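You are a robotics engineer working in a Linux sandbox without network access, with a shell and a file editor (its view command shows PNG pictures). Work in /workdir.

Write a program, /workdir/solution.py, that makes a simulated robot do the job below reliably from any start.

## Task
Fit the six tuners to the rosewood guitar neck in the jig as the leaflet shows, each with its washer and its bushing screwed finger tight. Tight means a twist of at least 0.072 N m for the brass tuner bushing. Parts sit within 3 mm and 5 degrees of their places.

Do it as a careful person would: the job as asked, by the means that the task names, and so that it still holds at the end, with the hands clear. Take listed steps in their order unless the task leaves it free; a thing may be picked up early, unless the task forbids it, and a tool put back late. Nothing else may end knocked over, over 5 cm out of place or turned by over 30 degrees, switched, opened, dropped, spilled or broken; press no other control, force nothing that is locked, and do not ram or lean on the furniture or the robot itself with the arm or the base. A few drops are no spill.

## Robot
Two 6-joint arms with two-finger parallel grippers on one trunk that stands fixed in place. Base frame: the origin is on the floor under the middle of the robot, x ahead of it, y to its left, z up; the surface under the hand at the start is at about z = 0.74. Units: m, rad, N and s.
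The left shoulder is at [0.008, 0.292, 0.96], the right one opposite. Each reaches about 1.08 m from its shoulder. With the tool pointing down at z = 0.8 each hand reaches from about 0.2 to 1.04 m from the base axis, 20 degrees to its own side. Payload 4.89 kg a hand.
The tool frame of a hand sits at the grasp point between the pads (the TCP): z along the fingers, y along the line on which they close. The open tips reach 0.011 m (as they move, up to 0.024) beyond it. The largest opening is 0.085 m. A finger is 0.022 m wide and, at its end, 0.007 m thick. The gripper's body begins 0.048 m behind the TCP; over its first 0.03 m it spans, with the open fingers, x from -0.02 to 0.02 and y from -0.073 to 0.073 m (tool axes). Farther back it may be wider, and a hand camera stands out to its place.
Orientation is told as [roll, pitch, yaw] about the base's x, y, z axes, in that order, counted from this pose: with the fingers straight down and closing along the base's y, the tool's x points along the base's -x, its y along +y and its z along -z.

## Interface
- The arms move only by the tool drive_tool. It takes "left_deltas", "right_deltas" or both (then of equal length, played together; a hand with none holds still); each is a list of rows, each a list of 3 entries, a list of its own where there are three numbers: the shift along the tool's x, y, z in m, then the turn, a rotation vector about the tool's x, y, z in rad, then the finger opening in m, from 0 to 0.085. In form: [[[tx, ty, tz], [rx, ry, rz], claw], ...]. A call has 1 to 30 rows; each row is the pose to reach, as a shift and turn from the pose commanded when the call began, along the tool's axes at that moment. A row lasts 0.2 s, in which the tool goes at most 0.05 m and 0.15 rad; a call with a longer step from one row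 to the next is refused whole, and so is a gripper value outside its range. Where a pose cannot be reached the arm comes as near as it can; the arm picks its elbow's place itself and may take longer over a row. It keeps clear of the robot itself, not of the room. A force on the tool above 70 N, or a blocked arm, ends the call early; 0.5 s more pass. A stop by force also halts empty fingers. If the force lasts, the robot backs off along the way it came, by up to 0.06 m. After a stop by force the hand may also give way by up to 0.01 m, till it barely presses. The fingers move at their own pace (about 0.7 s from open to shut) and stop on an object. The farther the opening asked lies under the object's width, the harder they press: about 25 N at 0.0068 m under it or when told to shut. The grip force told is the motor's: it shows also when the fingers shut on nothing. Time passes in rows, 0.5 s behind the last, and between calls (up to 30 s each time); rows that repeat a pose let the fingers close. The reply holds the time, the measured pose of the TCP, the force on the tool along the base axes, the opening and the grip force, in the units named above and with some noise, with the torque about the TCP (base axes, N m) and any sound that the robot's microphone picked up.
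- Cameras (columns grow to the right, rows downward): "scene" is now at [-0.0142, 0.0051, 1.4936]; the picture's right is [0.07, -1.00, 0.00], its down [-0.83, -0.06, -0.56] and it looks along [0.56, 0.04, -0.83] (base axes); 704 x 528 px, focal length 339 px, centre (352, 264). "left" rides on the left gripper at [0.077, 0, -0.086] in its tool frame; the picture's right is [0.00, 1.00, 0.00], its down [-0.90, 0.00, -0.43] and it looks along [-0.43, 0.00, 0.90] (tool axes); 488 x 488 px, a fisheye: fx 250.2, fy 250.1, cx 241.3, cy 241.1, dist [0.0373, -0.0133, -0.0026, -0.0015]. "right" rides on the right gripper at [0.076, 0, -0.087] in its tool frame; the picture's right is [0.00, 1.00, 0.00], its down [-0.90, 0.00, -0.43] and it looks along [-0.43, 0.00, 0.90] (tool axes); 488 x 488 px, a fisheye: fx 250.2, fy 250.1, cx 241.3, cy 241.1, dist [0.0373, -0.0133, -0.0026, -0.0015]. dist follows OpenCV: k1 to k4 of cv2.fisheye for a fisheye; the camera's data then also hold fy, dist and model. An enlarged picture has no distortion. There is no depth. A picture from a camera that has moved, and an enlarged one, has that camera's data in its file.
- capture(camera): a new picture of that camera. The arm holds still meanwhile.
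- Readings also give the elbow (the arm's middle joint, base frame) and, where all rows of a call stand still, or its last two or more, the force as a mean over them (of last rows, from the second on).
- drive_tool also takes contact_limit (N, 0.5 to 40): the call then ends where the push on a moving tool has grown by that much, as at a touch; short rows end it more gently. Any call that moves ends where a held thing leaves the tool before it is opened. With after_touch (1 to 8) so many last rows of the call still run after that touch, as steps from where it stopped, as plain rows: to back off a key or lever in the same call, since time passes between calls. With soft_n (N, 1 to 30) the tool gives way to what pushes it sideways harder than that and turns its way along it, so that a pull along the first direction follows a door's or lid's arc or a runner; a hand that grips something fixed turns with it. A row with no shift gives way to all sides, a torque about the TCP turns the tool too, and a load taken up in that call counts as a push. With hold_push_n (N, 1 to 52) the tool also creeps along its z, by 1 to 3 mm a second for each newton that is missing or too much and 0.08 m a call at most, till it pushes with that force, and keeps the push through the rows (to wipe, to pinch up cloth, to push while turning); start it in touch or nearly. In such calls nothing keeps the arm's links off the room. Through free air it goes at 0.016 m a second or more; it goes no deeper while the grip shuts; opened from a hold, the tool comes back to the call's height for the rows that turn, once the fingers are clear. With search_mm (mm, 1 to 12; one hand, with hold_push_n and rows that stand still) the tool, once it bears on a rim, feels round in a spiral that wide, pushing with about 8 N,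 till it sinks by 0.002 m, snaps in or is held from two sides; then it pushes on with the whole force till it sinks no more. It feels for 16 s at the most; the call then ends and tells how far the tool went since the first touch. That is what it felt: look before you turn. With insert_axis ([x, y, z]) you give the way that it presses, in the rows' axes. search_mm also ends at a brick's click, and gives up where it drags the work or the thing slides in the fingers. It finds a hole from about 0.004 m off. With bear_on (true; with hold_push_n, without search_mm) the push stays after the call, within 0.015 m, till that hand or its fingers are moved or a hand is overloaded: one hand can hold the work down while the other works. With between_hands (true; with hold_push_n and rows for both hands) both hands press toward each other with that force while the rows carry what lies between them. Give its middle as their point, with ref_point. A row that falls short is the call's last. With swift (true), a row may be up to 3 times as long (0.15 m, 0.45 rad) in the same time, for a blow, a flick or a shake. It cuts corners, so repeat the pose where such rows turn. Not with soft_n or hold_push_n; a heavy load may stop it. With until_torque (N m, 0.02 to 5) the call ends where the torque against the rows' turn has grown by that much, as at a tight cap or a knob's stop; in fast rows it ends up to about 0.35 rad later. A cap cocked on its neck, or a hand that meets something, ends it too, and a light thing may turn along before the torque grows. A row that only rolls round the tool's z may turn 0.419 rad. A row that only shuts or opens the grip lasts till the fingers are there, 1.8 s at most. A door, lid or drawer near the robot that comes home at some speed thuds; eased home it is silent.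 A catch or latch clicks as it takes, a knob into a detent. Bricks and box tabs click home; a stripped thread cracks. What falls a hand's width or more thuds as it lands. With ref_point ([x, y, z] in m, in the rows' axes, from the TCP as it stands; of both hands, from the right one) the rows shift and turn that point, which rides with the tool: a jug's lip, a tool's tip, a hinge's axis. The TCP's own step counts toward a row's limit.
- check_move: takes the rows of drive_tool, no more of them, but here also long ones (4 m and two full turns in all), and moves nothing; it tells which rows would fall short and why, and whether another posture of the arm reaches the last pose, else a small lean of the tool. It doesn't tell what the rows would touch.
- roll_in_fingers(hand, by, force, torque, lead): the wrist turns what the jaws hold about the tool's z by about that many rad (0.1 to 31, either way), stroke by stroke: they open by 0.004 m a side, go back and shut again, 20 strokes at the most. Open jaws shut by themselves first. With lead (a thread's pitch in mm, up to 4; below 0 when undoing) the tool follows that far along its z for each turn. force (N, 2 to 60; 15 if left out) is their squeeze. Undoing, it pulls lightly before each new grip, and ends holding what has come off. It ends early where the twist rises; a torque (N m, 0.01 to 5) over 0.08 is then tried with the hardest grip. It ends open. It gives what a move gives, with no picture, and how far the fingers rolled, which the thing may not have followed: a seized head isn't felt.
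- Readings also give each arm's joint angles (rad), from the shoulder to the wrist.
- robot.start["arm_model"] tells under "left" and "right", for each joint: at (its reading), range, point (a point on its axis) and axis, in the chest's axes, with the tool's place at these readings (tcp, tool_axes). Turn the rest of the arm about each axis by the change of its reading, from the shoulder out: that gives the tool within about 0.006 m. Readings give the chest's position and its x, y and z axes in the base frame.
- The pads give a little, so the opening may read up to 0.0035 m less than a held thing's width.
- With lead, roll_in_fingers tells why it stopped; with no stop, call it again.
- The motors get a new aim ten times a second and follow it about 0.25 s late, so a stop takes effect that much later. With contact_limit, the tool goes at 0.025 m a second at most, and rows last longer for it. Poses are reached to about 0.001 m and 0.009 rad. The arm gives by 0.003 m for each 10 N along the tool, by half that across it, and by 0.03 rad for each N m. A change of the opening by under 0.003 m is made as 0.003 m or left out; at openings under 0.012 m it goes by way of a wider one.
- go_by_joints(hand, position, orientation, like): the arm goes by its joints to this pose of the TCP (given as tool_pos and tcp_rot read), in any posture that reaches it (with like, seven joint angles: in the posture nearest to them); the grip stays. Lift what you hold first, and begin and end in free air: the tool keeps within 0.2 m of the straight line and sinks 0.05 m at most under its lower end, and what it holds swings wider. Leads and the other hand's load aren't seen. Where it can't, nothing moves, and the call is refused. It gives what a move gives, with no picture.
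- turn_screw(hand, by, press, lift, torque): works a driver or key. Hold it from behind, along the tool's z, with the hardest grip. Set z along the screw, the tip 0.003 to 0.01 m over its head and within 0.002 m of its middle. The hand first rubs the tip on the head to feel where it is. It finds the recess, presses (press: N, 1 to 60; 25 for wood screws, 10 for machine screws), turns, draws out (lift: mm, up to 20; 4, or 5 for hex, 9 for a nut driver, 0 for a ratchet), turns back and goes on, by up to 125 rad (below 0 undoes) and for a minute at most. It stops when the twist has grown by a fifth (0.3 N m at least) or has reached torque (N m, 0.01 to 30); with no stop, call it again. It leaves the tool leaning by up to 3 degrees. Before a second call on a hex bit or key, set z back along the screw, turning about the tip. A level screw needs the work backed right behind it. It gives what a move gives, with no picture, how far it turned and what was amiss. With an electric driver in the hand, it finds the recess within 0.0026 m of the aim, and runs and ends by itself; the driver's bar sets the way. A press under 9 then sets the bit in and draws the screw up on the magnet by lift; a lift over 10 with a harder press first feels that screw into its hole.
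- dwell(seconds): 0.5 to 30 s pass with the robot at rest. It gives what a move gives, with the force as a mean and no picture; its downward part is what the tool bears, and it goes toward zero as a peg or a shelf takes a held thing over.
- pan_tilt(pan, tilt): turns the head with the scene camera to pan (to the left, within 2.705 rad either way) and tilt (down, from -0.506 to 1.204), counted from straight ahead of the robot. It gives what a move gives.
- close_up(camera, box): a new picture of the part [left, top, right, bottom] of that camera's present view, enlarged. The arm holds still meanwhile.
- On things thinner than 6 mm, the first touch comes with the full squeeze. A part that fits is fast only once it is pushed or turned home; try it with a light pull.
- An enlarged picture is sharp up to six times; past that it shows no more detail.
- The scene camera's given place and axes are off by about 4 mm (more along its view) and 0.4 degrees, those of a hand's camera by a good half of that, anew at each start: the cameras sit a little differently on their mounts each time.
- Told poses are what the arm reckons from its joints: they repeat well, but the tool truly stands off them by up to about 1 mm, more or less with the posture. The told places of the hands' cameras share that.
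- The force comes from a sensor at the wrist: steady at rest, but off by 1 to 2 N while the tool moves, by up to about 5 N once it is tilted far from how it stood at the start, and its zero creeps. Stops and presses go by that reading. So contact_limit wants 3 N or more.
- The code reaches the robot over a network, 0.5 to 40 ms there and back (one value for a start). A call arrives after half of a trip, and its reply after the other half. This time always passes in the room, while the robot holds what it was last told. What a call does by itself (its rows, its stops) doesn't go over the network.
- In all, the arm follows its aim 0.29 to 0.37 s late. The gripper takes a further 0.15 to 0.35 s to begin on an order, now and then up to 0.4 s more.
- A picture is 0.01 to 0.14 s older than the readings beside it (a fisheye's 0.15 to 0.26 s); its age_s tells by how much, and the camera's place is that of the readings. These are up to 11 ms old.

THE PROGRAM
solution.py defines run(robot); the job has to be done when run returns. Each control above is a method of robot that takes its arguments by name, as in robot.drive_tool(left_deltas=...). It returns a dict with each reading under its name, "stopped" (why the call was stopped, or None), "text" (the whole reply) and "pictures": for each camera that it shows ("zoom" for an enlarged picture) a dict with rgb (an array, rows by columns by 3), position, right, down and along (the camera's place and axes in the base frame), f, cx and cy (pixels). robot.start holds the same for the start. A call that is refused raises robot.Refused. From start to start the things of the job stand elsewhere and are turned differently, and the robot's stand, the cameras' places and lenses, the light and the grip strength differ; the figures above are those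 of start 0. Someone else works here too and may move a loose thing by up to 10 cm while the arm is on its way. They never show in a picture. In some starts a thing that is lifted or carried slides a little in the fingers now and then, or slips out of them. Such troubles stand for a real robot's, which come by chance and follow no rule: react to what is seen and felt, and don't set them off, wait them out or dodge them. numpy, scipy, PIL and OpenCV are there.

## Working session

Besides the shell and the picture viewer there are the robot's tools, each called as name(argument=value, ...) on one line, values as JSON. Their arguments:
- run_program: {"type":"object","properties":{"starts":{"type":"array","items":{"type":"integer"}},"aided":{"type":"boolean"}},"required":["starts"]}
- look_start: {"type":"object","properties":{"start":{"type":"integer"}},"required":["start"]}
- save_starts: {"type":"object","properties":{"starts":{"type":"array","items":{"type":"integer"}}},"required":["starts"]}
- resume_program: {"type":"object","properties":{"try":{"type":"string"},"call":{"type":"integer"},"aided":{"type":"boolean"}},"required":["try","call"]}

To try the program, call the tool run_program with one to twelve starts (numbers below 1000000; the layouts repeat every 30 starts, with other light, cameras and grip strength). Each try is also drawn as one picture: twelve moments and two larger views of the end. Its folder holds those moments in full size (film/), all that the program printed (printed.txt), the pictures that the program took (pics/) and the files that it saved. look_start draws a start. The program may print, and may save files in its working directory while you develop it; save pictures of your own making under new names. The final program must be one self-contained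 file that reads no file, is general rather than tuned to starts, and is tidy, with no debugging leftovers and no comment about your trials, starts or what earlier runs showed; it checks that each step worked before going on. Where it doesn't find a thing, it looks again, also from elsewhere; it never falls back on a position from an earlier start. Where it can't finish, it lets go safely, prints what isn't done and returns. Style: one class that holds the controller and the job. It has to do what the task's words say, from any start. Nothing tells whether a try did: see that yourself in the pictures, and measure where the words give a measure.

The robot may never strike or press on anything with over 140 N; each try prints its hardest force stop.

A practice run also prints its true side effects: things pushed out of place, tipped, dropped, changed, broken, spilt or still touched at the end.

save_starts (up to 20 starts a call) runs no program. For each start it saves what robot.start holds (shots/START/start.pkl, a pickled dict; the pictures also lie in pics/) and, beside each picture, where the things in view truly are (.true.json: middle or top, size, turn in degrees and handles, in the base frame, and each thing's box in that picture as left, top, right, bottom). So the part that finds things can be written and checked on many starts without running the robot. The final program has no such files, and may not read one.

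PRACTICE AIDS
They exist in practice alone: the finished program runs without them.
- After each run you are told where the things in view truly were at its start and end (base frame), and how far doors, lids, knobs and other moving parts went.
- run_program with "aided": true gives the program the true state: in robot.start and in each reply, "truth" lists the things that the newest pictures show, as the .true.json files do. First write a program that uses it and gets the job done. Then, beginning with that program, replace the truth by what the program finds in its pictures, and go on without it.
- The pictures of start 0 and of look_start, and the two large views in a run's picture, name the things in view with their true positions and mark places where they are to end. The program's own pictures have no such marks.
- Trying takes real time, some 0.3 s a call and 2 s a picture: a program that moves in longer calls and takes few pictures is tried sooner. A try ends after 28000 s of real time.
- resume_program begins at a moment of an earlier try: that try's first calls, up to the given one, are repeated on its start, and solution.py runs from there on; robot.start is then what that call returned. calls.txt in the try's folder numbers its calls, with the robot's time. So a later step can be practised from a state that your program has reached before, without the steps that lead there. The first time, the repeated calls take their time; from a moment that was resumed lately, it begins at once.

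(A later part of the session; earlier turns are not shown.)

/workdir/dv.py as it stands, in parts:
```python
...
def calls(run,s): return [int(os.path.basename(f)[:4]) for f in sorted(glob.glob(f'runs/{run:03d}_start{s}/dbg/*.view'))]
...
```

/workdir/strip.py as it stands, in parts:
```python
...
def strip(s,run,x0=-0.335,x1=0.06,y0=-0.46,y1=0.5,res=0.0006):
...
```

View /workdir/v/end42.png

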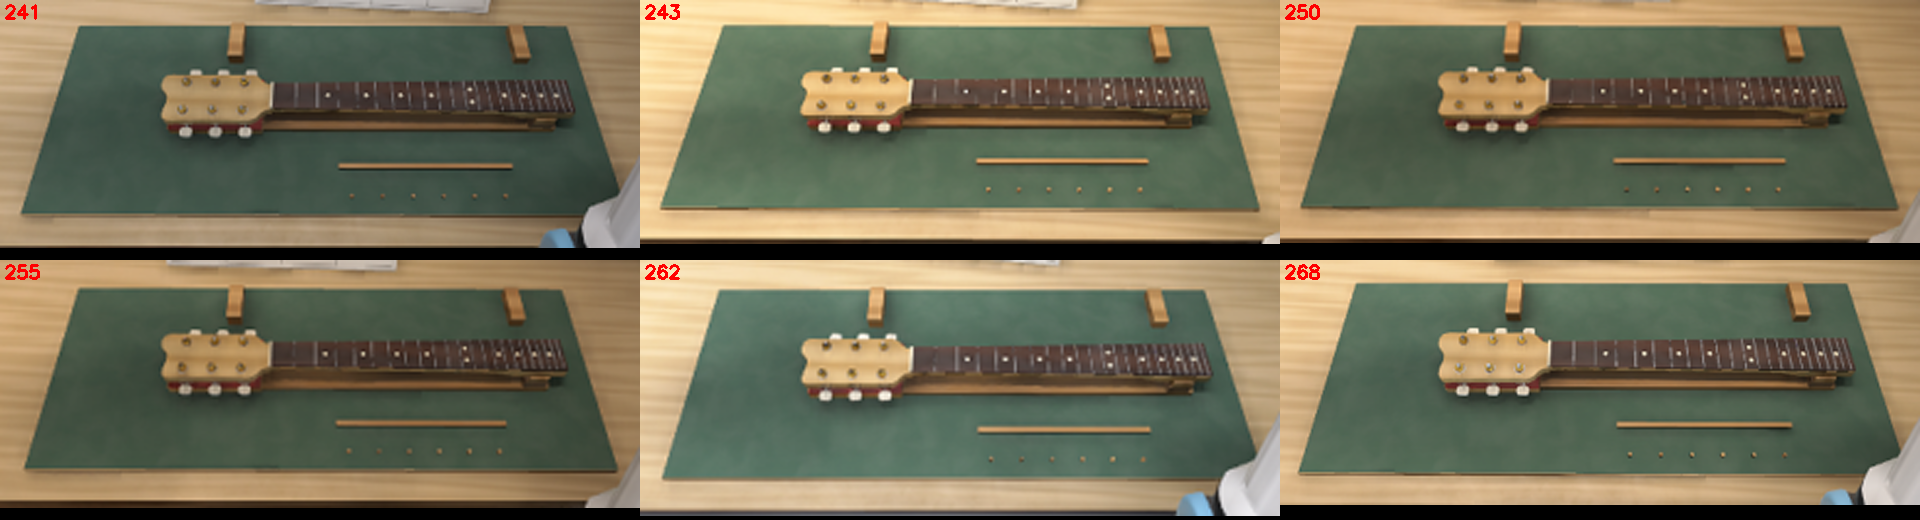

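View /workdir/v/heads.png

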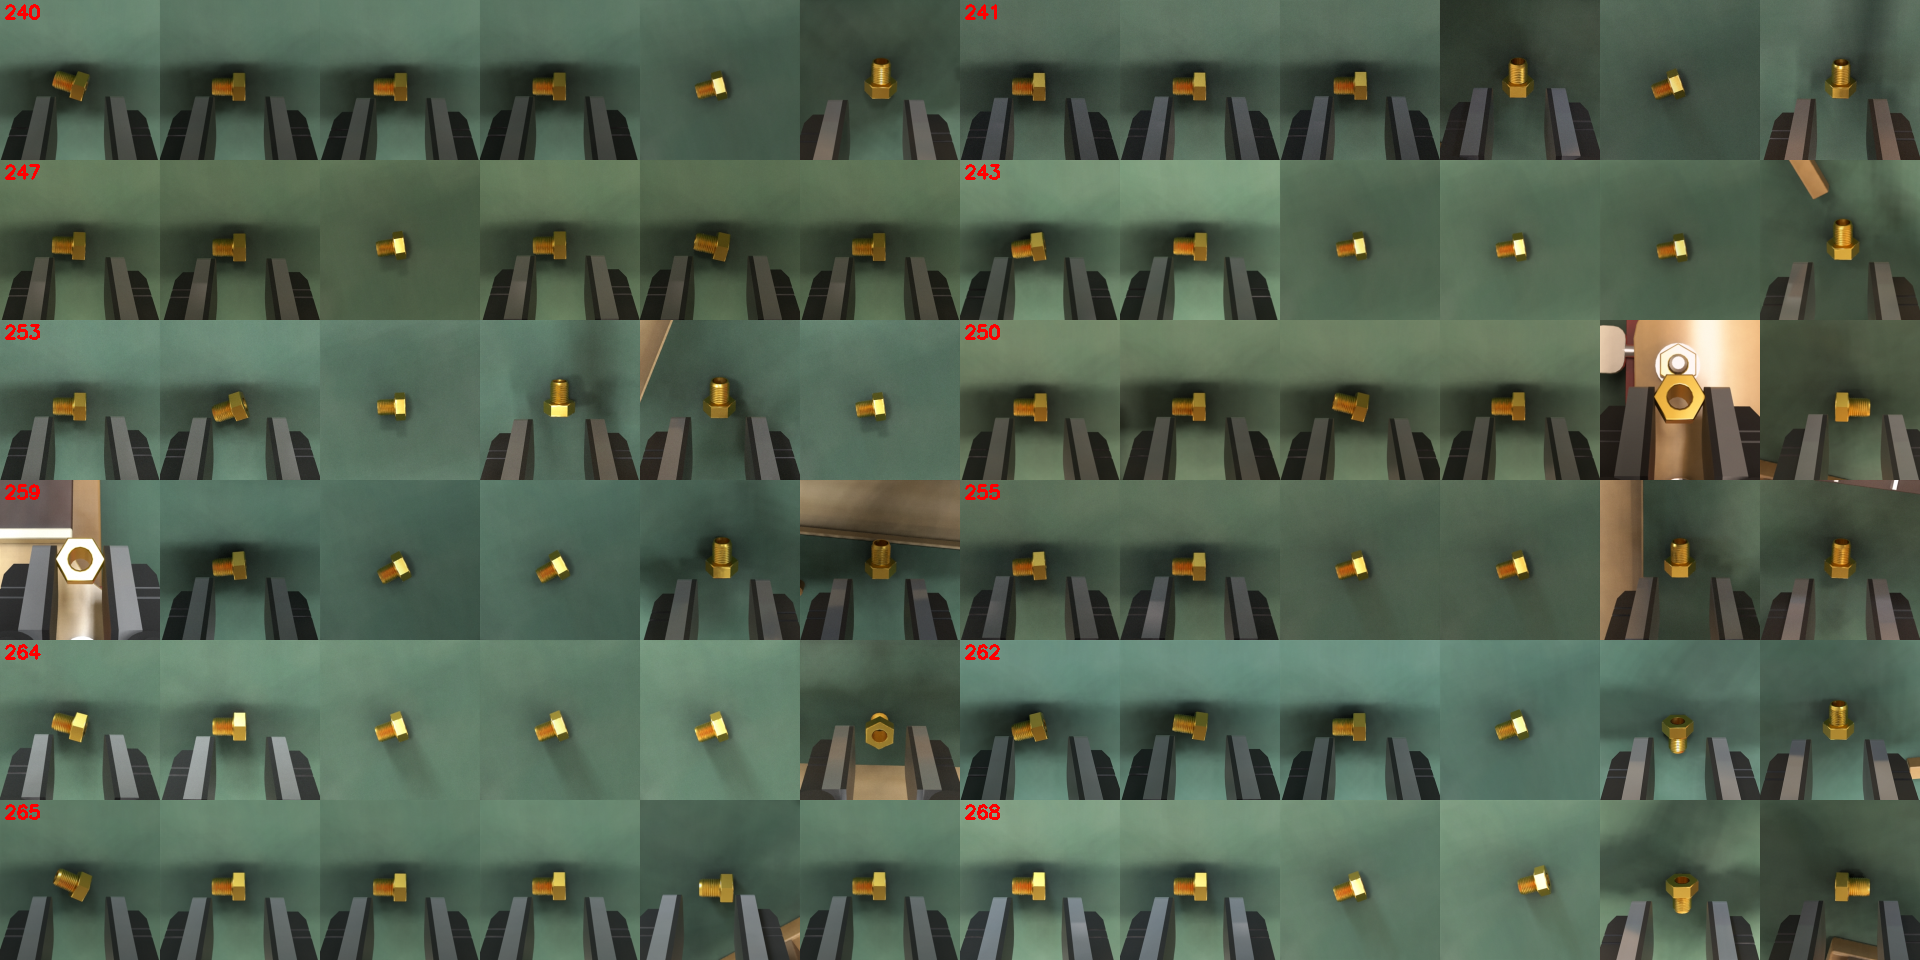

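```bash
cd /workdir && d=runs/042_start243; tail -32 $d/calls.txt | cut -c1-110; ls $d/pics | grep png | sort -n | tail -8; ls $d/pics | grep -c png; grep -c close_up $d/calls.txt; cat pm.py
```

```text
1336 2347.1 s drive_tool
1337 2347.1 s check_move
1338 2348.0 s drive_tool
1339 2349.9 s drive_tool
1340 2351.4 s drive_tool
1341 2351.5 s close_up
1342 2351.5 s check_move
1343 2352.4 s drive_tool
1344 2355.8 s drive_tool
1345 2357.3 s drive_tool
1346 2357.3 s close_up
1347 2357.7 s check_move
1348 2358.6 s drive_tool
1349 2361.0 s drive_tool
1350 2362.5 s drive_tool
1351 2363.8 s drive_tool
1352 2364.8 s dwell
1353 2365.8 s dwell
1354 2366.9 s dwell
1355 2368.4 s drive_tool
1356 2369.7 s drive_tool
1357 2370.7 s drive_tool
1358 2371.6 s drive_tool
1359 2372.5 s drive_tool
1360 2373.4 s drive_tool
1361 2374.4 s drive_tool
1362 2375.3 s drive_tool
1363 2376.6 s drive_tool
1364 2377.9 s drive_tool
1365 2379.0 s drive_tool
1366 2380.9 s drive_tool
1367 2381.8 s drive_tool
1352_zoom.png
1356_zoom.png
1371_zoom.png
1372_zoom.png
1382_zoom.png
1387_zoom.png
1413_zoom.png
1418_zoom.png
169
165
import sys,cv2,numpy as np,glob
cols=int(sys.argv[1]); sc=float(sys.argv[2]); ims=[]
for a in sys.argv[3:]:
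    r,s,c=map(int,a.split(':')); im=cv2.imread(f'runs/{r:03d}_start{s}/pics/{c:03d}_zoom.png'); im=cv2.resize(im,None,fx=sc,fy=sc)
    cv2.putText(im,a,(4,16),0,0.5,(0,255,255),1); ims.append(im)
ims+=[ims[0]*0]*(-len(ims)%cols)
cv2.imwrite('v/a.png',np.vstack([np.hstack(ims[i:i+cols]) for i in range(0,len(ims),cols)]))
```

```bash
cd /workdir && python3 - <<'E'
import glob,cv2,numpy as np,os
rows=[]
for d in sorted(glob.glob('runs/04[12]_start*')):
    names=[l.split()[-1] for l in open(d+'/calls.txt') if l.strip()]
    pics=sorted(glob.glob(d+'/pics/*_zoom.png'),key=lambda p:int(os.path.basename(p).split('_')[0]))
    assert names.count('close_up')==len(pics),(d,names.count('close_up'),len(pics))
    firsts=[k for k,n in enumerate(names) if n=='dwell' and names[k-1]!='dwell' and names[k+1:k+3]==['dwell']*2]
    r=np.hstack([cv2.resize(cv2.imread(pics[names[:k].count('close_up')-1]),(160,160),interpolation=cv2.INTER_AREA) for k in firsts])
    cv2.putText(r,d.split('start')[1],(4,18),0,0.6,(0,0,255),2); rows.append(r)
cv2.imwrite('v/heads.png',np.hstack([np.vstack(rows[:6]),np.vstack(rows[6:])]))
E
```

```text
(no output)
```

View /workdir/v/heads.png

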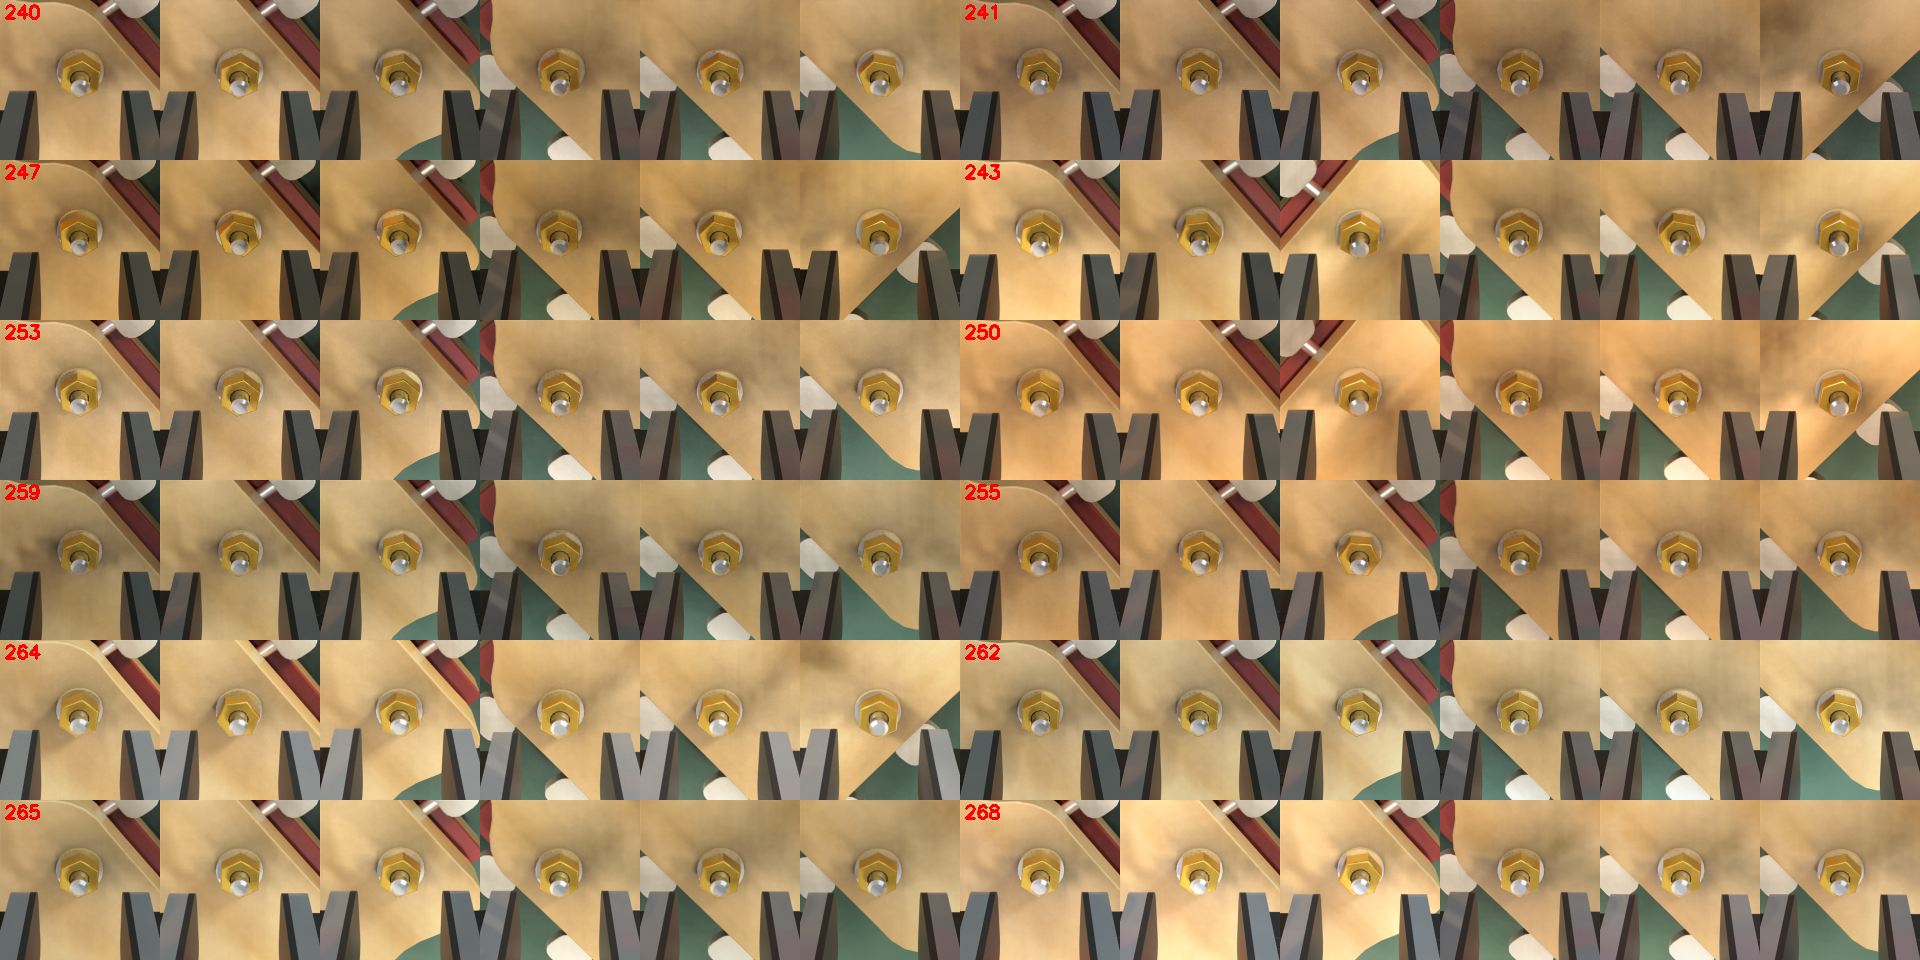

